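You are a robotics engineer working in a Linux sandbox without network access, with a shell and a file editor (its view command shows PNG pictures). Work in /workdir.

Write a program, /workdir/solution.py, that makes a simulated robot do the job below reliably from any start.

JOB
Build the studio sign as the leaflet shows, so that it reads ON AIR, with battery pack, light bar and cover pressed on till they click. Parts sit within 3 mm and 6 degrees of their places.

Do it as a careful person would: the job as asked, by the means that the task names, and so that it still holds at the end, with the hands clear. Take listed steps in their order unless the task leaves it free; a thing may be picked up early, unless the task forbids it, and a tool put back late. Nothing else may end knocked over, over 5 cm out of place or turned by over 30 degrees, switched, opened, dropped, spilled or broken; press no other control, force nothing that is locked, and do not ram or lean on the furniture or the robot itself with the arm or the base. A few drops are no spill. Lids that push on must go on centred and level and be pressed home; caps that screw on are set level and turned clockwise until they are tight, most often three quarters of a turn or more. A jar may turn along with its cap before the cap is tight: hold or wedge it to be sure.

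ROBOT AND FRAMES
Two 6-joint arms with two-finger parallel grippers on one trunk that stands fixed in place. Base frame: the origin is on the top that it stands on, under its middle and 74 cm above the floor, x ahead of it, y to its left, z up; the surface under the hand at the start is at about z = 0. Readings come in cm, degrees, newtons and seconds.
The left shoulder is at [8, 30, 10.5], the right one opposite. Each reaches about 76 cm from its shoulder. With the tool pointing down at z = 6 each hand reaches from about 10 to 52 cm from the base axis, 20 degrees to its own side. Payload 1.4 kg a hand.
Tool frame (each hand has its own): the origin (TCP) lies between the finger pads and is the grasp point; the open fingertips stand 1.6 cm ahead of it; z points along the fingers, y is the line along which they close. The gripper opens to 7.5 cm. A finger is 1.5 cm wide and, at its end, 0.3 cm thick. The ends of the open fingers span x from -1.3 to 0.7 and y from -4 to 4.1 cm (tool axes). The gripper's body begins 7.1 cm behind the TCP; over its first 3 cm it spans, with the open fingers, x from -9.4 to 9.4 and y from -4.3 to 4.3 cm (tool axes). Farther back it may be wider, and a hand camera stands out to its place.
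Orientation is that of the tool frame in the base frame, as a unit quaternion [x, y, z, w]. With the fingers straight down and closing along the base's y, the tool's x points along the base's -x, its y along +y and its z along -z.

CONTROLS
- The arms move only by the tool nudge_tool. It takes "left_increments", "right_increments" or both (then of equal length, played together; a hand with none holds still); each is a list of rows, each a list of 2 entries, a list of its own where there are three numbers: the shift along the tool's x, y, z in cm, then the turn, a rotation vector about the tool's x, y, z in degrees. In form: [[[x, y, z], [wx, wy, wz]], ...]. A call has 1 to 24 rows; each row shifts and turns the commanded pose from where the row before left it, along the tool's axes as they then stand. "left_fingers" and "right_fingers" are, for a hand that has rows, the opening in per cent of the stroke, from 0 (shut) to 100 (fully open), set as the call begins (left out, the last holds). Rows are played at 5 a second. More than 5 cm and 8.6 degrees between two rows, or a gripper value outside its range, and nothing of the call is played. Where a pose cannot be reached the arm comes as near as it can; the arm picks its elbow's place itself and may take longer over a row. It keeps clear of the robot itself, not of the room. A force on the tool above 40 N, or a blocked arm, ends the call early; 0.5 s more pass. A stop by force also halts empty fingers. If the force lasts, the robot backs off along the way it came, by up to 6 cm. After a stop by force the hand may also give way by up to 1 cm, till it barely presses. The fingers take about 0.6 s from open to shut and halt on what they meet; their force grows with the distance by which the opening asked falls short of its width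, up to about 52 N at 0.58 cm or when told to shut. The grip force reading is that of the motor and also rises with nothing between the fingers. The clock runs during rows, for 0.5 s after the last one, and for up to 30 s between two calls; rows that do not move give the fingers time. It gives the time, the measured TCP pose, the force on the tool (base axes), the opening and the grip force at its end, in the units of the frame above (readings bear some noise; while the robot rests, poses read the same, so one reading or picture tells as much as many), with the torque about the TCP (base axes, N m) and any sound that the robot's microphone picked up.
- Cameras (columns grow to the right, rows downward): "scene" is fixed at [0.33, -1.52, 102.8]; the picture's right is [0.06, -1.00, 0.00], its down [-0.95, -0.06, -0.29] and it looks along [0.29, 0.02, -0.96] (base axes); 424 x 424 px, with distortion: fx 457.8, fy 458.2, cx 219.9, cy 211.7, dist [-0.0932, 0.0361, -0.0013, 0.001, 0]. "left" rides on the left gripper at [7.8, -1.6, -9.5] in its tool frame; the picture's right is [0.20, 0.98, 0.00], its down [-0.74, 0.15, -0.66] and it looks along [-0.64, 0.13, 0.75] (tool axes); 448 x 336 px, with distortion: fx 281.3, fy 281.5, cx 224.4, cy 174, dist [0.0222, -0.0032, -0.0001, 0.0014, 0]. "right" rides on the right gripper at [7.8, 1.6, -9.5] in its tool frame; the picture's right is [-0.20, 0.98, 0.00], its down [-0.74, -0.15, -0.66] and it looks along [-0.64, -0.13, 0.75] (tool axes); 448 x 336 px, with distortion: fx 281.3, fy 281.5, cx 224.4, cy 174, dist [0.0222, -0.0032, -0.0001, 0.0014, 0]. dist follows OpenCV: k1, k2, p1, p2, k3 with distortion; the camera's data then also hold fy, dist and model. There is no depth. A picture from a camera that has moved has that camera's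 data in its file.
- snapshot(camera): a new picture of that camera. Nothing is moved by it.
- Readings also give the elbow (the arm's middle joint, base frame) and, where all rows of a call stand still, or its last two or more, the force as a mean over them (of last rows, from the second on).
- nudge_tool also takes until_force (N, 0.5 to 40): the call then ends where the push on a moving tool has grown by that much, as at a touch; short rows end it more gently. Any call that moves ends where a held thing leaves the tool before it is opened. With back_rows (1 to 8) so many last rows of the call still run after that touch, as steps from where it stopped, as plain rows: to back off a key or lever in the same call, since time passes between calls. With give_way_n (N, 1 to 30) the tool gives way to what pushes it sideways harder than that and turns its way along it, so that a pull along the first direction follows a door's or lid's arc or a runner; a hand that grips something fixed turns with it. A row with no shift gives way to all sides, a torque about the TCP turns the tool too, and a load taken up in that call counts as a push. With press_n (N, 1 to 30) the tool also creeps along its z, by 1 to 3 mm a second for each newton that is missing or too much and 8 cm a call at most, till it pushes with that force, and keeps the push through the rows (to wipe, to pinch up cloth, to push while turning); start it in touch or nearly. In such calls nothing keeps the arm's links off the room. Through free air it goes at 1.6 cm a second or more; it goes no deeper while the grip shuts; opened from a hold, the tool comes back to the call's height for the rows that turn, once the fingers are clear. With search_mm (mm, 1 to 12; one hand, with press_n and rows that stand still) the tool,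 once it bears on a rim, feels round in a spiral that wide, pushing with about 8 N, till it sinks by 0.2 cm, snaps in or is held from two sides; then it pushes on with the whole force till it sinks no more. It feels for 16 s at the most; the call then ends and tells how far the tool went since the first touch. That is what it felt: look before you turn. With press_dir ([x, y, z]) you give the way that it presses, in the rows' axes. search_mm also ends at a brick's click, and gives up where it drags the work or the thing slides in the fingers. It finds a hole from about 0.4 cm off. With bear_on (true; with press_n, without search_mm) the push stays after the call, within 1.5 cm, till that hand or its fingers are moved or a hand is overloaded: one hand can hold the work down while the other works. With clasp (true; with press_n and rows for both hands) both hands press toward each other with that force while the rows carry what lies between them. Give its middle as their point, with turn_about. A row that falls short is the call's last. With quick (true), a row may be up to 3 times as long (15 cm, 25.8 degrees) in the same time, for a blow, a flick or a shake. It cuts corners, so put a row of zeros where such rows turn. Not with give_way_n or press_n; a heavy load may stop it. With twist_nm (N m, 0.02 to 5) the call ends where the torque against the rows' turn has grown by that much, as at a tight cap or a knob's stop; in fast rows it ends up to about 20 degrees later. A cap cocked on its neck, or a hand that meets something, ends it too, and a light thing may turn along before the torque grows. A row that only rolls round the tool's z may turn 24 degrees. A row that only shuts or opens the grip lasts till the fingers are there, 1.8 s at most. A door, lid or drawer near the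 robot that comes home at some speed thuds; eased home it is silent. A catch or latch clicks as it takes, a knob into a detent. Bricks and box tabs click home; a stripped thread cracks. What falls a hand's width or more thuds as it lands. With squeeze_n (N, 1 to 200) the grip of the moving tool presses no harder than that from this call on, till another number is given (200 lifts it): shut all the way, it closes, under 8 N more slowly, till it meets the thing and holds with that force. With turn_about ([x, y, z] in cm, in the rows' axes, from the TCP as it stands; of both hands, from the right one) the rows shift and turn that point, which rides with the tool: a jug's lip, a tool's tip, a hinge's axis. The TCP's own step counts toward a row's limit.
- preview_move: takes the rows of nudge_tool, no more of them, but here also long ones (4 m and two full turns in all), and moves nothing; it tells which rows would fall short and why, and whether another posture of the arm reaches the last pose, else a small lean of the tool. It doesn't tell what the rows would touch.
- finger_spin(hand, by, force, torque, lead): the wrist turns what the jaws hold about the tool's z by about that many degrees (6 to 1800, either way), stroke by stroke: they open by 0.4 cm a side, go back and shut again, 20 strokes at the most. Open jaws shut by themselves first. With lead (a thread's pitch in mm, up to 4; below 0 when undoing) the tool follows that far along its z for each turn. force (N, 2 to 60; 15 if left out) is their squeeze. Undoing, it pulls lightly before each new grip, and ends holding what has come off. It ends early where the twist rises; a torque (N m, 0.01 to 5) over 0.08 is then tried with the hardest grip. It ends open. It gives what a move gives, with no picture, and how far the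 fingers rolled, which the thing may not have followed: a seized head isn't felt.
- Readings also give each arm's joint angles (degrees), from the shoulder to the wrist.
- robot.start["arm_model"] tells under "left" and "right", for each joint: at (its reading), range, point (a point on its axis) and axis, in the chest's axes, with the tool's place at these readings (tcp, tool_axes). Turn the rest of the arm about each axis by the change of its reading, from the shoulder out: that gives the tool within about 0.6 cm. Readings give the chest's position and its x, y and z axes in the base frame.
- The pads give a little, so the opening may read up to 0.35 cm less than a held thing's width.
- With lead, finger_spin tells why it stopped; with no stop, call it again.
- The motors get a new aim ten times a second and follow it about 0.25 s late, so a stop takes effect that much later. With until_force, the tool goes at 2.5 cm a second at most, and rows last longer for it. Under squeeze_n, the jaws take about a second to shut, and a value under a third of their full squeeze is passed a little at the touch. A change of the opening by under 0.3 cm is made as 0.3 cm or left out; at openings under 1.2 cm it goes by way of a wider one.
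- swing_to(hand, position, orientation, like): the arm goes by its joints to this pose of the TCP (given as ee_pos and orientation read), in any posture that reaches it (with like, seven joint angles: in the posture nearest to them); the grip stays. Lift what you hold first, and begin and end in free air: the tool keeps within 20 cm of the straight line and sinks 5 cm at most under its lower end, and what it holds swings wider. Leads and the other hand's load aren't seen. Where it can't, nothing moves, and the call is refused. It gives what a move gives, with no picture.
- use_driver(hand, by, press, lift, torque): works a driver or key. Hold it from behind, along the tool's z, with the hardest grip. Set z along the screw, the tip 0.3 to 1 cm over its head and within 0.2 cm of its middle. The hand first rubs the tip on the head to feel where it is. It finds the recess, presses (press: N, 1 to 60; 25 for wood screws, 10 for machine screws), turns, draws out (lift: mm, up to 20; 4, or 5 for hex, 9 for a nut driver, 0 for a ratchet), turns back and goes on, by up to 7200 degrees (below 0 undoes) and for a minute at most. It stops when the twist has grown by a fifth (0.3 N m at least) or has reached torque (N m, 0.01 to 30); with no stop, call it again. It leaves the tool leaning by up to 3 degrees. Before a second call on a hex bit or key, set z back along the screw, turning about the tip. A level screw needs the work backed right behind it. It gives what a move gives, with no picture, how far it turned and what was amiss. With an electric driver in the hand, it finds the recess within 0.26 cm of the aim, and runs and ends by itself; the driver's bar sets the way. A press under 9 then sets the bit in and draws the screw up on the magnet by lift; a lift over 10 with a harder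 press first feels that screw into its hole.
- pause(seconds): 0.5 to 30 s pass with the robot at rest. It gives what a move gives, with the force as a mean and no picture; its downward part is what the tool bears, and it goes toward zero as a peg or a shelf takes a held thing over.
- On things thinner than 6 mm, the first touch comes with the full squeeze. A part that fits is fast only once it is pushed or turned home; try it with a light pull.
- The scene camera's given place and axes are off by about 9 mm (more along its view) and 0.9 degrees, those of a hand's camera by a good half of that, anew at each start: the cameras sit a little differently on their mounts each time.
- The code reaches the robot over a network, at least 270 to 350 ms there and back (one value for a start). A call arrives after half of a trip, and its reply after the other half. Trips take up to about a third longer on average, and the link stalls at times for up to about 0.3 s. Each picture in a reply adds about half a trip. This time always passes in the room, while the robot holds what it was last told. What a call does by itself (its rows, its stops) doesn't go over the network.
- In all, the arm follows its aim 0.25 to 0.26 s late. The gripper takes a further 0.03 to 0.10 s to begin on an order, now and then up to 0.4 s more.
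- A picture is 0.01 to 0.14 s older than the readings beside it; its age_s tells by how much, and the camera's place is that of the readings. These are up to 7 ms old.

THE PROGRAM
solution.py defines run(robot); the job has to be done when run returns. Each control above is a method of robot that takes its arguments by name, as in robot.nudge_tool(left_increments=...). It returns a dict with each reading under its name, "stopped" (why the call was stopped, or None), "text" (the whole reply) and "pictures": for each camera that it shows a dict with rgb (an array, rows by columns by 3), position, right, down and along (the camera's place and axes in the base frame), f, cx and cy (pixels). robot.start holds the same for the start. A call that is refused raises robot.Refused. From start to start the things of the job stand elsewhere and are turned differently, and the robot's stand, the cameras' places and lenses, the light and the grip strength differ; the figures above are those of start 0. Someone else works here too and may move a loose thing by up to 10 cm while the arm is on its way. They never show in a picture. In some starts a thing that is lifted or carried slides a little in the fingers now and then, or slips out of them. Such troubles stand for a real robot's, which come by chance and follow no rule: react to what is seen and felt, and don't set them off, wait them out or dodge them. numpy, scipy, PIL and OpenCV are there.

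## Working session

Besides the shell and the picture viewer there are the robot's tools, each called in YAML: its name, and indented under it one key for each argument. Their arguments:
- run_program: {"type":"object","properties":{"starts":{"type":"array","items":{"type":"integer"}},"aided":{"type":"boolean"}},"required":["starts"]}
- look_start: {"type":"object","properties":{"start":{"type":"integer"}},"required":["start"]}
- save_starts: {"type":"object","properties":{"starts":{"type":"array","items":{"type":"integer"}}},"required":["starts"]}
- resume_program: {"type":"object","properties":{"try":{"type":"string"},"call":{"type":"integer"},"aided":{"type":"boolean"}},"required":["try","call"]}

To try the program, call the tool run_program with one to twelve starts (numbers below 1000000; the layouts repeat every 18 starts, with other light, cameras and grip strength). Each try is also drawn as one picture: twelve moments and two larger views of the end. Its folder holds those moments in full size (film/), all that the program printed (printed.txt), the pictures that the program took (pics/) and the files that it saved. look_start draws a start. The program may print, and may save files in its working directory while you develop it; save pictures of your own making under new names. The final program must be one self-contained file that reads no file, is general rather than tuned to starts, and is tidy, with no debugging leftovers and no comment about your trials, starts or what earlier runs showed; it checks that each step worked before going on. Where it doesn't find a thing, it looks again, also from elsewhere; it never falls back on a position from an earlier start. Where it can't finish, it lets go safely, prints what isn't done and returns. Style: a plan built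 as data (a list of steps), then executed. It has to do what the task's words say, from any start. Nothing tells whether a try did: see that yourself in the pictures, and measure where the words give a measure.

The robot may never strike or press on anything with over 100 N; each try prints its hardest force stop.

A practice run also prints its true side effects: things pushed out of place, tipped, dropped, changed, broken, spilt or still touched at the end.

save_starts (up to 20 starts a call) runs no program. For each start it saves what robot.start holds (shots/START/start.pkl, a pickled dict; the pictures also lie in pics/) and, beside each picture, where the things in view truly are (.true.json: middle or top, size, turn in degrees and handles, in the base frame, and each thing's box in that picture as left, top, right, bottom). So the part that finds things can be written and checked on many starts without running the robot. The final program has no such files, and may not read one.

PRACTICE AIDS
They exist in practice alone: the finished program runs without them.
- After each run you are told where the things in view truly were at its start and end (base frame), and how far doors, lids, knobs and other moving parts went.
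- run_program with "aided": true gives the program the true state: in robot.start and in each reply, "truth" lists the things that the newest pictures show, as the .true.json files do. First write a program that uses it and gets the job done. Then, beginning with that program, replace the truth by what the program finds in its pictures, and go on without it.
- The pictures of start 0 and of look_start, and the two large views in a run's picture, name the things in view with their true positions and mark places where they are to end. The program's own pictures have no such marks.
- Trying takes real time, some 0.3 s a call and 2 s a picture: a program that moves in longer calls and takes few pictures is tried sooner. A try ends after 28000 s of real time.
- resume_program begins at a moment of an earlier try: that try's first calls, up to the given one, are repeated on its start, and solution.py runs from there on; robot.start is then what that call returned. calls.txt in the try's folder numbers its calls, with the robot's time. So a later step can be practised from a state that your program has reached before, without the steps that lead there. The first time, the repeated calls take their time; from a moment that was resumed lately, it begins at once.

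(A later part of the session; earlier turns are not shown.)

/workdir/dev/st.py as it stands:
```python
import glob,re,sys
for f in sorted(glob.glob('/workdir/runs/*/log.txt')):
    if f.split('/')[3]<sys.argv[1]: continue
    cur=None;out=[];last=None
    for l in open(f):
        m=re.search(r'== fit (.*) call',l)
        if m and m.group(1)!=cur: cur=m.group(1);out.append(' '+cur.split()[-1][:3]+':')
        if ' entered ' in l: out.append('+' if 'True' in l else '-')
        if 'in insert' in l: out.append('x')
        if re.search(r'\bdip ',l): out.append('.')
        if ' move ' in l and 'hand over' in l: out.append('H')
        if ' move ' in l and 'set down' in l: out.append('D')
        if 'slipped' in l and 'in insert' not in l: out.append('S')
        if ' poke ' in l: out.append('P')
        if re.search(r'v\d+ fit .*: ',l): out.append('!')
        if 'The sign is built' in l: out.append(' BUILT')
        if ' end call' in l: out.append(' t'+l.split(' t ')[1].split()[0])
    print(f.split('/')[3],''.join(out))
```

run_program:
  starts: [312,314,316,317,551,562,595,583]
  aided: true

```text
start 312: the program ran to its end; ended at 885 s after 388 calls; force stops 0; side effects: none; picture: runs/048_start312/film.png
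truly, at the start (base frame, cm): o-shaped letter middle [32.4, -6.3, 3.5], turned 153.0 degrees; n-shaped letter middle [41.0, 4.5, 3.5], turned -99.0 degrees; a-shaped letter middle [48.2, 3.0, 3.5], turned 33.0 degrees; i-shaped letter middle [35.5, 7.0, 3.5], turned -90.0 degrees; r-shaped letter middle [12.3, 5.6, 2.9], turned 94.0 degrees; red panel middle [35.5, -42.3, 4.9], turned 0.0 degrees; light bar middle [45.1, -16.9, 1.3], turned 110.0 degrees; battery pack middle [42.7, -36.9, 2.0], turned 78.0 degrees; sign cover middle [35.5, -53.5, 1.9], turned 0.0 degrees; headphone amp middle [48.0, 31.5, 3.7], turned -90.0 degrees; blue lead middle [33.4, 29.5, 0.3]; blue work board middle [35.5, -24.0, 1.3], turned -90.0 degrees; sign plinth middle [29.1, -24.0, 6.1], turned -90.0 degrees; field recorder middle [48.0, 18.5, 3.1], turned -90.0 degrees; purple lead middle [25.5, 29.5, 0.3]; blue plug middle [35.6, 44.5, 0.7], turned 0.0 degrees
truly, at the end (base frame, cm): o-shaped letter middle [25.4, -15.3, 5.1], turned -90.0 degrees; n-shaped letter middle [25.4, -19.1, 5.1], turned -90.0 degrees; a-shaped letter middle [25.4, -25.0, 5.1], turned 90.0 degrees; i-shaped letter middle [25.4, -28.8, 5.1], turned -90.0 degrees; r-shaped letter middle [25.4, -32.6, 5.1], turned -90.0 degrees; red panel middle [27.2, -24.0, 6.5], turned 90.0 degrees; battery pack middle [32.1, -24.0, 3.6], turned -90.0 degrees; sign cover middle [27.2, -24.0, 11.3], turned 90.0 degrees; purple plug middle [23.4, 43.4, 0.6], turned 0.0 degrees; purple plug middle [27.6, 43.4, 0.6], turned 0.0 degrees; red plug middle [31.4, 57.5, 0.7], turned 180.0 degrees; blue plug middle [31.4, 44.5, 0.7], turned 0.0 degrees; red plug middle [35.6, 57.5, 0.7], turned -180.0 degrees; blue plug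 middle [35.6, 44.5, 0.7], turned 0.0 degrees; purple lead middle [25.5, 29.5, 0.3]; purple t-shirt middle [36.3, -71.2, 4.4], its own corners (two of the hem, then the upper outer ends) [[35.5, -61.8, 0.3], [38.1, -72.2, 0.2], [23.4, -63.1, 1.2], [42.2, -64.3, 0.1]], the middle of its top edge [33.1, -82.2, 0.5], 12% lying open
The sign is built.

start 314: the program ran to its end; ended at 1352 s after 557 calls; force stops 0; side effects: none; picture: runs/048_start314/film.png
truly, at the start (base frame, cm): n-shaped letter middle [40.6, -0.8, 3.5], turned 158.0 degrees; a-shaped letter middle [43.4, 7.2, 3.5], turned 135.0 degrees; i-shaped letter middle [49.6, 7.9, 3.5], turned 78.0 degrees; r-shaped letter middle [8.0, 5.3, 2.9], turned -160.0 degrees; red panel middle [35.5, -42.3, 4.9], turned 0.0 degrees; light bar middle [44.4, -17.8, 1.3], turned 100.0 degrees; battery pack middle [46.6, -31.4, 2.0], turned -8.0 degrees; sign cover middle [35.5, -53.5, 1.9], turned 0.0 degrees; headphone amp middle [48.0, 31.5, 3.7], turned -90.0 degrees; blue lead middle [33.4, 29.5, 0.3]; blue work board middle [35.5, -24.0, 1.3], turned -90.0 degrees; sign plinth middle [29.1, -24.0, 6.1], turned -90.0 degrees; field recorder middle [48.0, 18.5, 3.1], turned -90.0 degrees; purple lead middle [25.5, 29.5, 0.3]; blue plug middle [35.6, 44.5, 0.7], turned 0.0 degrees; studio sign leaflet middle [61.0, -24.0, 13.3], turned -90.0 degrees
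truly, at the end (base frame, cm): o-shaped letter middle [25.4, -15.3, 5.1], turned -90.0 degrees; n-shaped letter middle [25.4, -19.1, 5.1], turned -90.0 degrees; a-shaped letter middle [25.4, -25.1, 5.1], turned 90.0 degrees; i-shaped letter middle [25.4, -28.9, 5.1], turned 90.0 degrees; r-shaped letter middle [25.4, -32.7, 5.1], turned -90.0 degrees; red panel middle [27.2, -24.0, 6.5], turned 90.0 degrees; sign cover middle [27.2, -24.0, 11.3], turned 90.0 degrees; purple lead middle [25.5, 29.5, 0.3]; purple t-shirt middle [36.3, -71.2, 4.4], its own corners (two of the hem, then the upper outer ends) [[35.5, -61.8, 0.3], [38.1, -72.2, 0.2], [23.4, -63.1, 1.2], [42.2, -64.3, 0.1]], the middle of its top edge [33.1, -82.2, 0.5], 12% lying open; red lead middle [33.5, 72.5, 0.3]; sign plinth middle [29.2, -24.0, 6.1], turned -90.0 degrees; audio interface middle [48.0, 51.0, 3.9], turned -90.0 degrees; blue work board middle [35.5, -24.0, 1.3], turned -90.0 degrees
The sign is built.

start 316: the program ran to its end; ended at 1004 s after 439 calls; force stops 0; side effects: none; picture: runs/048_start316/film.png
truly, at the start (base frame, cm): o-shaped letter middle [31.3, 8.3, 3.5], turned 38.0 degrees; n-shaped letter middle [43.7, 22.3, 3.5], turned -25.0 degrees; a-shaped letter middle [55.5, 21.5, 0.6], turned 84.0 degrees; i-shaped letter middle [48.7, 24.2, 3.5], turned -68.0 degrees; r-shaped letter middle [18.4, 23.8, 2.9], turned -83.0 degrees; red panel middle [35.5, -27.3, 4.9], turned 0.0 degrees; light bar middle [41.1, -1.0, 1.3], turned 69.0 degrees; battery pack middle [48.7, -16.6, 2.0], turned -1.0 degrees; sign cover middle [35.5, -38.5, 1.9], turned 0.0 degrees; field recorder middle [48.0, 33.5, 3.1], turned -90.0 degrees; blue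 lead middle [33.4, 44.5, 0.3]; headphone amp middle [48.0, 46.5, 3.7], turned -90.0 degrees; purple lead middle [25.5, 44.5, 0.3]; blue work board middle [35.5, -9.0, 1.3], turned -90.0 degrees; sign plinth middle [29.1, -9.0, 6.1], turned -90.0 degrees; purple t-shirt middle [36.3, -56.2, 4.4], its own corners (two of the hem, then the upper outer ends) [[35.5, -46.8, 0.3], [38.1, -57.2, 0.2], [23.4, -48.1, 1.2], [42.2, -49.3, 0.1]], the middle of its top edge [33.1, -67.2, 0.5], 12% lying open
truly, at the end (base frame, cm): o-shaped letter middle [25.4, -0.3, 5.1], turned -90.0 degrees; n-shaped letter middle [25.4, -4.1, 5.1], turned -90.0 degrees; a-shaped letter middle [25.4, -10.1, 5.1], turned -90.0 degrees; i-shaped letter middle [25.4, -13.9, 5.1], turned -90.0 degrees; r-shaped letter middle [25.4, -17.7, 5.1], turned -90.0 degrees; red panel middle [27.2, -9.0, 6.5], turned 90.0 degrees; battery pack middle [32.1, -9.0, 3.6], turned 90.0 degrees; sign cover middle [27.2, -9.0, 11.3], turned 90.0 degrees; purple plug middle [23.4, 58.4, 0.6], turned 0.0 degrees; purple lead middle [25.5, 44.5, 0.3]; purple plug middle [27.6, 58.4, 0.6], turned 0.0 degrees; blue plug middle [31.4, 59.5, 0.7], turned 0.0 degrees; blue lead middle [33.4, 44.5, 0.3]; purple t-shirt middle [36.3, -56.2, 4.4], its own corners (two of the hem, then the upper outer ends) [[35.5, -46.8, 0.3], [38.1, -57.2, 0.2], [23.4, -48.1, 1.2], [42.2, -49.3, 0.1]], the middle of its top edge [33.1, -67.2, 0.5], 12% lying open; blue plug middle [35.6, 59.5, 0.7], turned 0.0 degrees; headphone amp middle [48.0, 46.5, 3.7], turned -90.0 degrees
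fit letter I: the letter I is not as it was
The sign is built.

start 317: the program ran to its end; ended at 837 s after 375 calls; force stops 0; side effects: none; picture: runs/048_start317/film.png
truly, at the start (base frame, cm): o-shaped letter middle [28.6, -6.1, 3.5], turned -147.0 degrees; n-shaped letter middle [49.8, 9.7, 3.5], turned 9.0 degrees; a-shaped letter middle [39.9, 2.3, 3.5], turned 45.0 degrees; i-shaped letter middle [49.7, 4.3, 3.5], turned -128.0 degrees; r-shaped letter middle [13.1, 5.4, 2.9], turned -36.0 degrees; red panel middle [35.5, -42.3, 4.9], turned 0.0 degrees; light bar middle [40.4, -27.9, 1.3], turned -101.0 degrees; battery pack middle [46.3, -24.7, 2.0], turned -81.0 degrees; sign cover middle [35.5, -53.5, 1.9], turned 0.0 degrees; headphone amp middle [48.0, 31.5, 3.7], turned -90.0 degrees; blue lead middle [33.4, 29.5, 0.3]; blue work board middle [35.5, -24.0, 1.3], turned -90.0 degrees; sign plinth middle [29.1, -24.0, 6.1], turned -90.0 degrees; field recorder middle [48.0, 18.5, 3.1], turned -90.0 degrees; purple lead middle [25.5, 29.5, 0.3]; blue plug middle [35.6, 44.5, 0.7], turned 0.0 degrees
truly, at the end (base frame, cm): o-shaped letter middle [25.4, -15.3, 5.1], turned -90.0 degrees; n-shaped letter middle [25.4, -19.1, 5.1], turned -90.0 degrees; a-shaped letter middle [25.4, -25.0, 5.1], turned 90.0 degrees; i-shaped letter middle [25.4, -28.8, 5.1], turned -90.0 degrees; r-shaped letter middle [25.4, -32.7, 5.1], turned -90.0 degrees; red panel middle [27.2, -23.9, 6.5], turned 90.0 degrees; battery pack middle [32.1, -24.0, 3.6], turned -90.0 degrees; sign cover middle [27.2, -24.0, 11.3], turned 90.0 degrees; purple plug middle [23.4, 43.4, 0.6], turned 0.0 degrees; purple plug middle [27.6, 43.4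, 0.6], turned 0.0 degrees; blue plug middle [31.4, 44.5, 0.7], turned 0.0 degrees; blue plug middle [35.6, 44.5, 0.7], turned 0.0 degrees; purple lead middle [25.5, 29.5, 0.3]; purple t-shirt middle [36.3, -71.2, 4.4], its own corners (two of the hem, then the upper outer ends) [[35.5, -61.8, 0.3], [38.1, -72.2, 0.2], [23.4, -63.1, 1.2], [42.2, -64.3, 0.1]], the middle of its top edge [33.1, -82.2, 0.5], 12% lying open; blue lead middle [33.4, 29.5, 0.3]; sign plinth middle [29.2, -24.0, 6.1], turned -90.0 degrees
The sign is built.

start 551: the program ran to its end; ended at 2043 s after 845 calls; force stops 0; side effects: none; picture: runs/048_start551/film.png
truly, at the start (base frame, cm): o-shaped letter middle [28.6, -6.1, 3.5], turned -147.0 degrees; n-shaped letter middle [49.8, 9.7, 3.5], turned 9.0 degrees; r-shaped letter middle [13.1, 5.4, 2.9], turned -36.0 degrees; red panel middle [35.5, -42.3, 4.9], turned 0.0 degrees; light bar middle [40.4, -27.9, 1.3], turned -101.0 degrees; battery pack middle [46.3, -24.7, 2.0], turned -81.0 degrees; sign cover middle [35.5, -53.5, 1.9], turned 0.0 degrees; headphone amp middle [48.0, 31.5, 3.7], turned -90.0 degrees; blue lead middle [33.4, 29.5, 0.3]; blue work board middle [35.5, -24.0, 1.3], turned -90.0 degrees; sign plinth middle [29.1, -24.0, 6.1], turned -90.0 degrees; field recorder middle [48.0, 18.5, 3.1], turned -90.0 degrees; purple lead middle [25.5, 29.5, 0.3]; blue plug middle [35.6, 44.5, 0.7], turned 0.0 degrees; blue plug middle [31.4, 44.5, 0.7], turned 0.0 degrees; studio sign leaflet middle [61.0, -24.0, 13.3], turned -90.0 degrees
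truly, at the end (base frame, cm): o-shaped letter middle [25.4, -15.2, 5.1], turned -90.0 degrees; n-shaped letter middle [25.4, -19.1, 5.1], turned -90.0 degrees; a-shaped letter middle [25.4, -25.1, 5.1], turned -90.0 degrees; i-shaped letter middle [25.4, -28.9, 5.1], turned -90.0 degrees; r-shaped letter middle [25.4, -32.7, 5.1], turned -90.0 degrees; red panel middle [27.2, -23.9, 6.5], turned 90.0 degrees; sign cover middle [27.2, -24.0, 11.3], turned 90.0 degrees; purple t-shirt middle [36.3, -71.2, 4.4], its own corners (two of the hem, then the upper outer ends) [[35.5, -61.8, 0.3], [38.1, -72.2, 0.2], [23.4, -63.1, 1.2], [42.2, -64.3, 0.1]], the middle of its top edge [33.1, -82.2, 0.5], 12% lying open; sign plinth middle [29.2, -24.0, 6.1], turned -90.0 degrees; purple plug middle [23.4, 43.4, 0.6], turned 0.0 degrees; purple plug middle [27.6, 43.4, 0.6], turned 0.0 degrees; blue plug middle [31.4, 44.5, 0.7], turned 0.0 degrees; blue work board middle [35.5, -24.0, 1.3], turned -90.0 degrees
fit light bar: the light bar is not as it was
fit letter A: the letter A was not held as planned
fit letter A: the letter A is nowhere to be seen
fit letter A: the letter A is nowhere to be seen
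The sign is built.

start 562: the program ran to its end; ended at 1408 s after 571 calls; force stops 0; side effects: none; picture: runs/048_start562/film.png
truly, at the start (base frame, cm): o-shaped letter middle [17.5, -6.5, 0.6], turned 136.0 degrees; n-shaped letter middle [49.5, 19.6, 3.5], turned -39.0 degrees; r-shaped letter middle [21.2, 10.7, 3.5], turned 46.0 degrees; red panel middle [35.5, -32.3, 4.9], turned 0.0 degrees; light bar middle [42.3, -20.3, 1.3], turned 108.0 degrees; battery pack middle [43.1, -7.5, 2.0], turned 10.0 degrees; sign cover middle [35.5, -43.5, 1.9], turned 0.0 degrees; field recorder middle [48.0, 28.5, 3.1], turned -90.0 degrees; blue lead middle [33.4, 39.5, 0.3]; headphone amp middle [48.0, 41.5, 3.7], turned -90.0 degrees; blue work board middle [35.5, -14.0, 1.3], turned -90.0 degrees; purple lead middle [25.5, 39.5, 0.3]; sign plinth middle [29.1, -14.0, 6.1], turned -90.0 degrees; studio sign leaflet middle [61.2, -14.1, 13.3], turned -90.0 degrees; purple t-shirt middle [36.3, -61.2, 4.4], its own corners (two of the hem, then the upper outer ends) [[35.5, -51.8, 0.3], [38.1, -62.2, 0.2], [23.4, -53.1, 1.2], [42.2, -54.3, 0.1]], the middle of its top edge [33.1, -72.2, 0.5], 12% lying open; audio interface middle [48.0, 61.0, 3.9], turned -90.0 degrees
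truly, at the end (base frame, cm): o-shaped letter middle [25.5, -5.3, 5.1], turned 90.0 degrees; n-shaped letter middle [25.4, -9.0, 5.1], turned -90.0 degrees; a-shaped letter middle [25.4, -15.1, 5.1], turned 90.0 degrees; i-shaped letter middle [25.4, -18.9, 5.1], turned -91.0 degrees; r-shaped letter middle [25.4, -22.7, 5.1], turned -90.0 degrees; red panel middle [27.2, -13.9, 6.5], turned 90.0 degrees; light bar middle [28.8, -14.0, 3.3], turned 90.0 degrees; battery pack middle [32.1, -14.0, 3.6], turned -90.0 degrees; sign cover middle [27.2, -14.0, 11.3], turned 90.0 degrees; purple t-shirt middle [36.3, -61.2, 4.4], its own corners (two of the hem, then the upper outer ends) [[35.5, -51.8, 0.3], [38.1, -62.2, 0.2], [23.4, -53.1, 1.2], [42.2, -54.3, 0.1]], the middle of its top edge [33.1, -72.2, 0.5], 12% lying open; purple lead middle [25.5, 39.5, 0.3]
fit light bar: the light bar slipped out of the right hand
fit letter O: something is in the way of the right hand
The sign is built.

start 595: the program ran to its end; ended at 958 s after 432 calls; force stops 0; side effects: none; picture: runs/048_start595/film.png
truly, at the start (base frame, cm): o-shaped letter middle [19.6, 11.8, 2.9], turned 88.0 degrees; n-shaped letter middle [53.6, 29.2, 0.6], turned 114.0 degrees; a-shaped letter middle [49.7, 20.8, 3.5], turned 132.0 degrees; i-shaped letter middle [43.8, 28.1, 3.5], turned 130.0 degrees; r-shaped letter middle [26.6, 35.2, 0.6], turned 146.0 degrees; red panel middle [35.5, -22.3, 4.9], turned 0.0 degrees; light bar middle [39.5, 0.0, 1.7], turned -90.0 degrees; battery pack middle [45.1, 2.6, 2.0], turned 155.0 degrees; sign cover middle [35.5, -33.5, 1.9], turned 0.0 degrees; field recorder middle [48.0, 38.5, 3.1], turned -90.0 degrees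; blue lead middle [33.4, 49.5, 0.3]; purple t-shirt middle [36.3, -51.2, 4.4], its own corners (two of the hem, then the upper outer ends) [[35.5, -41.8, 0.3], [38.1, -52.2, 0.2], [23.4, -43.1, 1.2], [42.2, -44.3, 0.1]], the middle of its top edge [33.1, -62.2, 0.5], 12% lying open; headphone amp middle [48.0, 51.5, 3.7], turned -90.0 degrees; purple lead middle [25.5, 49.5, 0.3]; blue work board middle [35.5, -4.0, 1.3], turned -90.0 degrees; sign plinth middle [29.1, -4.0, 6.1], turned -90.0 degrees
truly, at the end (base frame, cm): o-shaped letter middle [25.4, 4.7, 5.1], turned 90.0 degrees; n-shaped letter middle [25.4, 0.9, 5.1], turned -90.0 degrees; a-shaped letter middle [25.4, -5.1, 5.1], turned 91.0 degrees; i-shaped letter middle [25.4, -9.0, 5.1], turned 90.0 degrees; r-shaped letter middle [25.4, -12.7, 5.1], turned -90.0 degrees; red panel middle [27.2, -4.1, 6.5], turned 90.0 degrees; sign cover middle [27.2, -4.0, 11.3], turned 90.0 degrees; purple plug middle [23.4, 63.4, 0.6], turned 0.0 degrees; purple plug middle [27.6, 63.4, 0.6], turned 0.0 degrees; purple t-shirt middle [36.3, -51.2, 4.4], its own corners (two of the hem, then the upper outer ends) [[35.5, -41.8, 0.3], [38.1, -52.2, 0.2], [23.4, -43.1, 1.2], [42.2, -44.3, 0.1]], the middle of its top edge [33.1, -62.2, 0.5], 12% lying open; blue plug middle [31.4, 64.5, 0.7], turned 0.0 degrees; purple lead middle [25.5, 49.5, 0.3]; blue lead middle [33.4, 49.5, 0.3]
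fit letter N: the letter N is not clearly seen in the left hand
The sign is built.

start 583: the program ran to its end; ended at 1280 s after 564 calls; force stops 0; side effects: none; picture: runs/048_start583/film.png
truly, at the start (base frame, cm): o-shaped letter middle [18.0, -3.5, 2.9], turned -59.0 degrees; n-shaped letter middle [35.5, 13.0, 3.5], turned -90.0 degrees; a-shaped letter middle [53.2, 21.0, 0.6], turned -137.0 degrees; i-shaped letter middle [39.1, 21.2, 3.5], turned 7.0 degrees; r-shaped letter middle [17.6, 14.2, 2.9], turned -144.0 degrees; red panel middle [35.5, -27.3, 4.9], turned 0.0 degrees; light bar middle [43.1, -3.9, 1.3], turned -102.0 degrees; battery pack middle [45.5, -17.8, 2.0], turned 166.0 degrees; sign cover middle [35.5, -38.5, 1.9], turned 0.0 degrees; field recorder middle [48.0, 33.5, 3.1], turned -90.0 degrees; blue lead middle [33.4, 44.5, 0.3]; headphone amp middle [48.0, 46.5, 3.7], turned -90.0 degrees; purple lead middle [25.5, 44.5, 0.3]; blue work board middle [35.5, -9.0, 1.3], turned -90.0 degrees; sign plinth middle [29.1, -9.0, 6.1], turned -90.0 degrees; purple t-shirt middle [36.3, -56.2, 4.4], its own corners (two of the hem, then the upper outer ends) [[35.5, -46.8, 0.3], [38.1, -57.2, 0.2], [23.4, -48.1, 1.2], [42.2, -49.3, 0.1]], the middle of its top edge [33.1, -67.2, 0.5], 12% lying open
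truly, at the end (base frame, cm): o-shaped letter middle [25.4, -0.3, 5.1], turned -90.0 degrees; n-shaped letter middle [25.4, -4.1, 5.1], turned -90.0 degrees; a-shaped letter middle [25.4, -10.2, 5.1], turned 90.0 degrees; i-shaped letter middle [25.5, -13.9, 5.1], turned -90.0 degrees; r-shaped letter middle [25.4, -17.8, 5.1], turned -90.0 degrees; red panel middle [27.2, -9.1, 6.5], turned 90.0 degrees; sign cover middle [27.2, -9.0, 11.3], turned 90.0 degrees; red lead middle [33.5, 87.5, 0.3]; purple t-shirt middle [36.3, -56.2, 4.4], its own corners (two of the hem, then the upper outer ends) [[35.5, -46.8, 0.3], [38.1, -57.2, 0.2], [23.4, -48.1, 1.2], [42.2, -49.3, 0.1]], the middle of its top edge [33.1, -67.2, 0.5], 12% lying open; purple lead middle [25.5, 44.5, 0.3]
  return _methods._mean(a, axis=axis, dtype=dtype,
  ret = ret.dtype.type(ret / rcount)
survey work board: zero-size array to reduction operation minimum which has no identity
Traceback (most recent call last):
  File "solution.py", line 2790, in carry_out
    getattr(self, action)(self.things.get(name))
    ~~~~~~~~~~~~~~~~~~~~~^^^^^^^^^^^^^^^^^^^^^^^
  File "solution.py", line 2727, in survey
    self.finder.find_leaflet(self.eyes.find_site())
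    ~~~~~~~~~~~~~~~~~~~~~~~~^^^^^^^^^^^^^^^^^^^^^^^
  File "solution.py", line 2110, in find_leaflet
    self.world.surroundings.append(box((-0.3, likely.min() - LEAFLET_HALF, 0), (15, likely.max() + LEAFLET_HALF, 30), LEAFLET))
                                              ~~~~~~~~~~^^
ValueError: zero-size array to reduction operation minimum which has no identity

fit battery pack: the battery pack slipped out of the right hand
fit light bar: the light bar slipped out of the right hand
fit letter A: the letter A slipped out of the left hand
The sign is built.
```

```bash
cd /workdir && python3 dev/st.py 048; sed -n 1,343p src/k_find.py
```

```text
048_start312  pac:..+ bar:H+ O:.+ N:.+ R:D..+ I:..+ A:..+ pan:+ cov:+ BUILT t885.0
048_start314  pac:.+ bar:HD+P O:....+ N:..+ R:D..+ I:D..+ A:D.+ pan:+ cov:+ BUILT t1351.6
048_start316  pac:.+ bar:H+P O:.+ N:.+ R:D.+ I:!.+ A:H.....+ pan:+ cov:+ BUILT t1004.3
048_start317  pac:..+ bar:H+ O:D.+ N:.+ R:.+ I:.+ A:..+ pan:+ cov:+ BUILT t836.8
048_start551  pac:...+ bar:!H-++P O:D.+ N:..+ R:..+ I:D.+ A:........-.+!!!H........-..+ pan:+ cov:+ BUILT t2042.9
048_start562  pac:....+ bar:S!HD+ O:!H.+ N:...+ R:D.+ I:.+ A:D..+ pan:+ cov:+ BUILT t1408.3
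048_start583  pac:S!.+ bar:HS!H+P O:....+ N:........-....+ R:D.+ I:.......+ A:S!H..+ pan:+ cov:+ BUILT t1279.9
048_start595  pac:.+ bar:+ O:.+ N:H!H...+ R:H.....+ I:.+ A:.+ pan:+ cov:-+ BUILT t957.8


# ---------------------------------------------------------------- finding the parts

LEVEL = np.diag([0.35, 0.35, 0.08, 0.6, 0.6, 6]) ** 2
PROPPED = np.diag([0.5, 0.5, 0.5, 4, 4, 4]) ** 2
IN_SLOT = np.diag([0.06, 0.06, 0.4, 1.5, 1.5, 1]) ** 2
VIEW_ERROR = np.diag([0.12, 0.12, 0.12, 0.5, 0.5, 0.5]) ** 2
PATCH_MERIT, CLEAR_LEAD, CLEAR_EDGES, SIDES_TO_TRY = 0.09, 2.5, 0.45, 4
OVERVIEWS = lattice((-22, -4, 12), (-30, -10, 10, 28, 44), [1])


def ground(points):
    """The height of the table, the board or the plinth under points."""
    on_plinth = (np.abs(points[..., :2] - (PLINTH_X, 0)) < PLINTH_HALF).all(-1)
    return np.where(on_plinth, PLINTH_TOP, BOARD_TOP * (np.abs(points[..., :2]) < BOARD_HALF).all(-1))


def unsunk(part, T):
    """The pose, raised if it has the part sunk into the table or the board."""
    points = apply(T, part.shape.points)
    floor = BOARD_TOP * (np.abs(points[:, :2]) + 0.5 < BOARD_HALF).all(1)
    return shift(0, 0, max(0, (floor - points[:, 2]).max() - 0.1)) @ T


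def fallen(part, T):
    """The pose, lowered till the part touches the ground."""
    points = apply(T, part.shape.points)
    return shift(0, 0, min(0, (ground(points) - points[:, 2]).max())) @ T


def askew(part, angle):
    """The pose, from its seat, of a short part with one end on the floor of its slot and the other on the rim."""
    end = np.sign(angle) * part.shape.high[0]
    return shift(part.depth / math.tan(math.radians(angle)) - end, 0, 0) @ pose(rot(Y, angle)) @ shift(-end, 0, 0)


def skin(view, part, T, spot):
    """The nearest point of the part's body in each small patch of the picture round a spot, and its paint.

    The metal bar mirrors what is round it, so only its upper face counts.
    """
    points, paint, eye = apply(T, part.body), part.paint, view.T[:3, 3]
    if part.lamps is not None:
        above = part.body + part.grain * T[2, :3]
        upper = ((above < part.shape.low) | (above > part.shape.high)).any(1)
        points, paint = points[upper], paint[upper]
    order = np.linalg.norm(points - eye, axis=1).argsort()
    patches = np.floor(view.project(points[order]) * np.linalg.norm(spot - eye) / (1.5 * part.grain * view.f))
    nearest = order[np.unique(patches @ (1, 1e5), return_index=True)[1]]
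    return points[nearest], paint[nearest]


def painted(view, points, paint):
    """How much the picture looks like the paint at each of the points."""
    return view.lookup(view.likeness, view.project(points), paint)


def lamps_right(view, part, T, others):
    """The pose, turned upside down if that is how the lamps show."""
    return max((T, T @ part.upside_down), key=lambda place: glow(view, part, place, others))


class Guess:
    """A pose that a part may be in, near a spot, and how well it suits the last view that it was held against."""

    def __init__(self, part, T, spot=None):
        self.part, self.T = part, T
        self.spot = apply(T, part.middle) if spot is None else spot
        self.doubt, self.merit, self.edges, self.colour, self.shown = PROPPED, 0, 0, 0, 0

    def fitted(self, view, others, doubt, thorough=False):
        """A new guess, moved onto the edges in the view as far as the doubt allows."""
        part, pivot, T = self.part, apply(self.T, self.part.middle), lamps_right(view, self.part, self.T, others)
        if view.arm:
            doubt = doubt + view.arm.calibration.uncertainty(view.arm.side, view.arm.q, pivot)

        def sampler(motion):
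            return edge_samples([view], part.shape, T, others, motion)

        if thorough:
            motion = match_edges(sampler, pivot, doubt)[0]
        else:
            reaches = [r for r in (8, 6, 4, 4) if r < 0.5 * view.f / np.linalg.norm(pivot - view.T[:3, 3])]
            motion = fit_motion(sampler(np.eye(4)), pivot, doubt, reaches + [3, 3])[0]
        motion, H, _, fit = fit_motion(sampler(motion), pivot, doubt, (2, 2), motion)
        step, prior = untwist(motion, pivot), np.linalg.inv(doubt)
        guess = Guess(part, motion @ T, self.spot).rated(view, others)
        guess.doubt = np.linalg.inv(prior + H / 8) + VIEW_ERROR
        guess.edges = fit.sum() / max(len(fit), 20)
        guess.merit += 0.5 * part.grain * (fit - 0.4).sum() - 0.08 * step @ prior @ step
        return guess

    def rated(self, view, others):
        """Rates the guess by the colours alone."""
        part = self.part
        points, paint = skin(view, part, self.T, self.spot)
        shown = unhidden(view, points, others)
        colours, self.shown = painted(view, points, paint) * shown, shown.mean()
        lit = glow(view, part, self.T, others)
        self.colour = 1 if lit > 0.8 else colours.sum() / max(np.count_nonzero(colours), 15)
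        self.merit = PATCH_MERIT * colours.sum() + 2 * lit
        return self

    def faces(self, view):
        """How squarely the view shows the side that tells how the part is turned."""
        return abs(self.T[:3, :3] @ self.part.face @ unit(apply(self.T, self.part.middle) - view.T[:3, 3]))

    def sound(self):
        return self.edges > 0.35 and self.colour > 0.25 and self.edges + self.colour / 3 > 0.66


def rough_guesses(view, part, spot, reach, each):
    """For each way of resting, so many different poses near a spot whose paint suits the picture best."""
    steps = 1.5 * part.grain * np.arange(-(reach // (1.5 * part.grain)), reach // (1.5 * part.grain) + 1)
    places = lattice(spot[0] + steps, spot[1] + steps, [0])
    places[:, 2] = ground(places)
    middle, found = places[len(places) // 2], []
    for rest in part.rests:
        guesses = []
        for turn in range(0, 180 if len(part.symmetries) > 1 and abs(rest[2, 2]) > 0.9 else 360, 4 if part.long else 10):
            T = pose(rot(Z, turn)) @ rest
            points, paint = skin(view, part, shift(middle) @ T, spot)
            scores = painted(view, points - middle + places[:, None], paint).sum(1)
            guesses.append(Guess(part, shift(places[scores.argmax()]) @ T, spot))
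            guesses[-1].merit = PATCH_MERIT * scores.max()
        found += best_of(guesses, each)
    return found


def best_of(guesses, count):
    """The best guesses that are not alike."""
    kept = []
    for guess in sorted(guesses, key=lambda guess: -guess.merit):
        if len(kept) < count and all(guess.part is not other.part or guess.part.apart(guess.T, other.T) > 1.2 for other in kept):
            kept.append(guess)
    return kept


class Finder:
    """Finds loose parts by their colour and tells them apart by their shape."""

    def __init__(self, world, eyes):
        self.world, self.eyes = world, eyes
        self.blues = {"scene": [], "left": [], "right": []}

    def study(self, view, sought):
        """Rates every pixel for each paint, from -1 to 1, but no higher than 0 where something else is known to be."""
        on_board = cover(view, [corners(BOARD)[1::2] * (0.97, 0.99, 1)], 0) & ~cover(view, [corners(PLINTH)], 3)
        tint = tints(view.rgb)
        samples = tint[on_board & view.free]
        if len(samples) > 2000:
            self.blues[view.camera].append(np.median(samples[samples[:, 0] < np.percentile(samples[:, 0], 15) + 0.2], 0))
        board = np.median(self.blues[view.camera] or sum(self.blues.values(), []), 0)
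        warm, green, light = np.moveaxis(tint - board, -1, 0)
        grey = np.minimum.reduce([ramp(warm, 0.18, 0.36), ramp(warm - 0.25 * on_board, 0.8, 0.66), ramp(abs(green), 0.16, 0.08)])
        likeness = np.stack([np.minimum(grey, ramp(light, -0.8, -0.4)), ramp(green, 0.15, 0.35),
                             np.maximum(np.minimum(grey, ramp(light, 0.2, -0.2)), ramp(light, -0.5, -0.9)),
                             ramp(green, -0.2, -0.45)], -1)
        feet = [(self.world.calibration.base() @ T, half) for T, half in FEET]
        known = cover(view, [corners(b) for b in self.world.surroundings + feet]
                      + [[(*xy, PLINTH_TOP) for xy in slot] for slot in SLOTS], 1)
        known |= cover(view, [corners(b) for b in HOLDERS], 1) & (light < 0.5)
        for colour in PAINTS:
            alike = [apply(part.pose, part.shape.corners) for part in self.world.standing(sought) if colour in part.paint]
            likeness[(known | cover(view, alike, 1)) & (likeness[..., colour] > 0), colour] = 0
        view.likeness, view.bright = (likeness * view.free[..., None]).astype(np.float32), light > 0.3
        return view

    def find_leaflet(self, view):
        """Finds the leaflet on its easel behind the board; if it does not show, its whole row is kept out of."""
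        self.world.surroundings = list(NEIGHBOURS)
        self.study(view, [])
        across = np.arange(-LEAFLET_HALF - 3, LEAFLET_HALF + 3.1, 0.25)
        strip = apply(LEAFLET, lattice([0], across, (0.6, 1.2, 1.8, 2.4)))
        weights = np.repeat(np.where(np.abs(across) < LEAFLET_HALF, 1, -1), 4)
        places = np.arange(-8, 8.1, 0.25)
        scores = painted(view, strip + places[:, None, None] * Y, WHITE) @ weights / len(weights)
        likely = places[(scores > scores.max() - 0.06) | (scores.max() < 0.4)]
        self.world.surroundings.append(box((-0.3, likely.min() - LEAFLET_HALF, 0), (15, likely.max() + LEAFLET_HALF, 30), LEAFLET))

    def patches(self, view, parts):
        """The middles of the patches of the parts' colour that nothing known accounts for, the largest first."""
        part, size = parts[0], 4 if view.arm else 2
        mask = (self.study(view, parts).likeness[..., part.colour] > 0) & (view.bright | (part.colour != WHITE))
        labels, count = ndimage.label(ndimage.binary_opening(mask, np.ones((size, size))), np.ones((3, 3)))
        height = np.mean([apply(rest, part.middle)[2] for rest in part.rests]) + BOARD_TOP
        found = []
        for label in range(1, count + 1):
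            points = view.at_height(np.argwhere(labels == label)[:, ::-1], height)
            spot, length = points.mean(0), np.linalg.norm(np.ptp(points, axis=0))
            area = len(points) * (np.linalg.norm(spot - view.T[:3, 3]) / view.f) ** 2
            if (area > 4 and length > 7 if part.long else area > 0.8 and length < 16) and self.world.on_bench(spot):
                found.append((area, spot))
        return [spot for _, spot in sorted(found, key=lambda patch: -patch[0])]

    def identify(self, view, sought, hint):
        """The best guesses for what a close view shows where the hint is."""
        others, parts = self.eyes.occluders(sought), self.kin(hint.part)
        rough = [guess for part in parts for guess in rough_guesses(view, part, hint.spot, 2.5, 4)]
        seats = [Guess(part, part.seats[0] @ turn, hint.spot) for part in parts for turn in (np.eye(4), HALF_TURN)
                 if np.linalg.norm(apply(part.seats[0], part.middle) - hint.spot) < 4]
        leaning = [Guess(seat.part, seat.T @ askew(seat.part, angle), hint.spot)
                   for seat in seats if not seat.part.long for angle in (-29, -21, 21, 29)]
        level = best_of([guess.fitted(view, others, LEVEL) for guess in rough + [hint]]
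                        + [guess.fitted(view, others, IN_SLOT) for guess in seats]
                        + [guess.fitted(view, others, PROPPED) for guess in leaning], 8)
        propped = [guess.fitted(view, others, PROPPED, rank < 3) for rank, guess in enumerate([hint] + level)]
        for guess in propped:
            guess.merit -= 1
        return best_of(level + propped, 2)

    def close_view(self, hint, parts, sights=()):
        """A view of the telling side of what the hint suggests, along another line than the sights; None if out of reach."""
        part, T = hint.part, hint.T

        def dislike(sight):
            return (12 * (np.abs(sight @ T[:3, :3] @ part.face) - 0.77) ** 2 + 4 * (sight @ T[:3, 0]) ** 2
                    + sum(4 * np.exp(-((sight - old) ** 2).sum(1) / 0.25) for old in sights))

        arm = self.eyes.go_to_see(self.world.free_arms(), apply(T, part.shape.corners), 26 if part.long else 16, dislike, parts)
        return arm and self.study(self.eyes.look(arm), parts)

    def inspect(self, part, T, parts):
        """Looks at what seems to be the part, or another of the parts, from more sides if need be, and notes what it is."""
        hint, sights, best, credit = Guess(part, T), [], None, 0
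        for _ in range(SIDES_TO_TRY):
            view = self.close_view(hint, parts, sights)
            if view is None:
                break
            sights.append(unit(hint.spot - view.T[:3, 3]))
            first, *rest = self.identify(view, parts, hint)
            print('   inspect', view.arm.side, '%.2f' % view.fit, hint.spot, *[describe(g) for g in (first, *rest)], 'f%.2f' % first.faces(view))  #DBG
            clear = min(1, first.edges / CLEAR_EDGES, (first.merit - max([guess.merit for guess in rest], default=0)) / CLEAR_LEAD)
            if first.faces(view) < 0.45 or view.sees(apply(first.T, first.part.shape.corners)).sum() < 7:
                clear /= 4
            if first.sound() and first.shown > 0.4 and clear > credit:
                best, credit = first, clear
            if credit == 1 or first.colour < 0:
                break
            if first.colour > 0.3:
                hint = Guess(first.part, first.T)
        if best and (best.part.doubt is None or credit >= best.part.credit):
            for other in self.kin(part):
                if other.pose is not None and np.linalg.norm(apply(other.pose, other.middle) - apply(best.T, best.part.middle)) < 1.2:
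                    other.lose(other.pose)
            best.part.pose, best.part.doubt, best.part.credit = unsunk(best.part, best.T), best.doubt, credit
            print('  found', best.part.name, 'credit %.2f' % credit, off_truth(best.part, best.T))  #DBG

    def sight(self, part, view):
        """Corrects the pose of a known part by a close view."""
        others = self.eyes.occluders([part])
        guess = Guess(part, part.pose).fitted(self.study(view, [part]), others, part.doubt + LEVEL / 2, True)
        print('   sight', '%.2f' % view.fit, describe(guess), untwist(guess.T @ inv(part.pose), guess.spot), off_truth(part, guess.T))  #DBG
        if guess.edges < 0.4 or guess.colour < (0.2 if guess.faces(view) > 0.3 else -1) or gap(guess.T, part.pose)[1] > 25:
            part.doubt = None
            raise Trouble(f"the {part.name} is not as it was")
        part.pose, part.doubt = counted([view], part, guess.T, part.pose, others), guess.doubt
        return part.pose

    def confirm(self, part):
        """Looks whether a part that has been let go stands in its slot, the right way round."""
        seat, others = part.seats[0], self.eyes.occluders([part])
        part.doubt = None
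        view = self.close_view(Guess(part, seat), [part])
        if view:
            guess, *rest = best_of([Guess(part, seat @ turn).fitted(view, others, IN_SLOT, True) for turn in (np.eye(4), HALF_TURN)], 2)
            print('  confirm', view.arm.side, '%.2f' % view.fit, *[describe(g) for g in (guess, *rest)], untwist(guess.T @ inv(seat), seat[:3, 3]), 'apart %.2f' % part.apart(guess.T, seat), off_truth(part, seat))  #DBG
            if guess.sound() or guess.edges > 0.5 and guess.colour > 0:
                part.pose, part.doubt = guess.T, guess.doubt
        if not part.is_home():
            part.doubt = None
            self.locate(part)

    def review(self):
        """Looks from above whether the loose parts are still where they were, and finds again those that are not."""
        loose = [part for part in self.world.standing() if not part.seated]
        view = self.study(self.eyes.scene(), loose)
        for part in loose:
            guess = Guess(part, part.pose).rated(view, self.eyes.occluders([part]))
            if guess.shown > 0.4 and guess.colour < -0.6 and (guess.faces(view) > 0.3 or not part.tall):
                print('  gone', describe(guess), off_truth(part, part.pose))  #DBG
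                part.doubt = None
        for part in loose:
            self.locate(part)

    def outlooks(self, near):
        """Views to search, with ever more effort: from above as things are, with the arms aside, then from the hands."""
        yield self.eyes.scene()
        self.world.park()
        yield self.eyes.scene()
        for place in sorted(OVERVIEWS, key=lambda place: np.linalg.norm(place - near)):
            arm = self.eyes.go_to_see(self.world.free_arms(), place + lattice((-6, 6), (-9, 9), [0]), 32,
                                      lambda sight: 6 * (1 + sight[:, 2]))
            if arm:
                yield self.eyes.look(arm)
                yield self.eyes.scene()

    def kin(self, part):
        """The loose parts that look like this one from afar."""
        return [other for other in self.world.parts.values()
                if (other.colour, other.long) == (part.colour, part.long) and not (other.seated or self.world.holder(other))]

    def missing(self, part):
        return [other for other in self.kin(part) if not other.is_known()]

    def search(self, view, part, tried):
        """Inspects all in a view that looks like the part; no spot is tried more than twice."""
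        done = []
        while self.missing(part):
            parts = self.missing(part)
            spots = [spot for spot in self.patches(view, parts)
                     if sum(np.linalg.norm((spot - old)[:2]) < 1.5 for old in tried + done) < 2]
            if not spots:
                return
            done.append(spots[0])
            tried.append(spots[0])
            rough = [guess for some in parts for guess in rough_guesses(view, some, spots[0], 5 if part.long else 2, 1)]
            hint = best_of(rough, 1)[0]
            if hint.merit > 1.5:
                self.inspect(hint.part, hint.T, parts)

    def locate(self, part):
        """Makes sure that the part's pose is known from a close look. Letters that turn up on the way are noted too.

        A doubtful find is taken only when some more searching has brought nothing better.
        """
        if part.doubt is None and part.pose is not None:
            self.inspect(part, part.pose, [part])
        if part.is_known():
            return
        if part.doubt is None:
            part.lose(part.last_pose if part.pose is None else part.pose)
        tried = []
        for count, view in enumerate(self.outlooks(np.zeros(3) if part.last_pose is None else part.last_pose[:3, 3])):
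            self.search(view, part, tried)
            if count == 1 and part.doubt is None and part.last_pose is not None:
                self.inspect(part, fallen(part, part.last_pose), self.missing(part))
            if part.is_known() or part.doubt is not None and count > 6 * self.world.failures:
                break
        if part.doubt is None:
            raise Trouble(f"the {part.name} is nowhere to be seen")
        part.credit = 1
```

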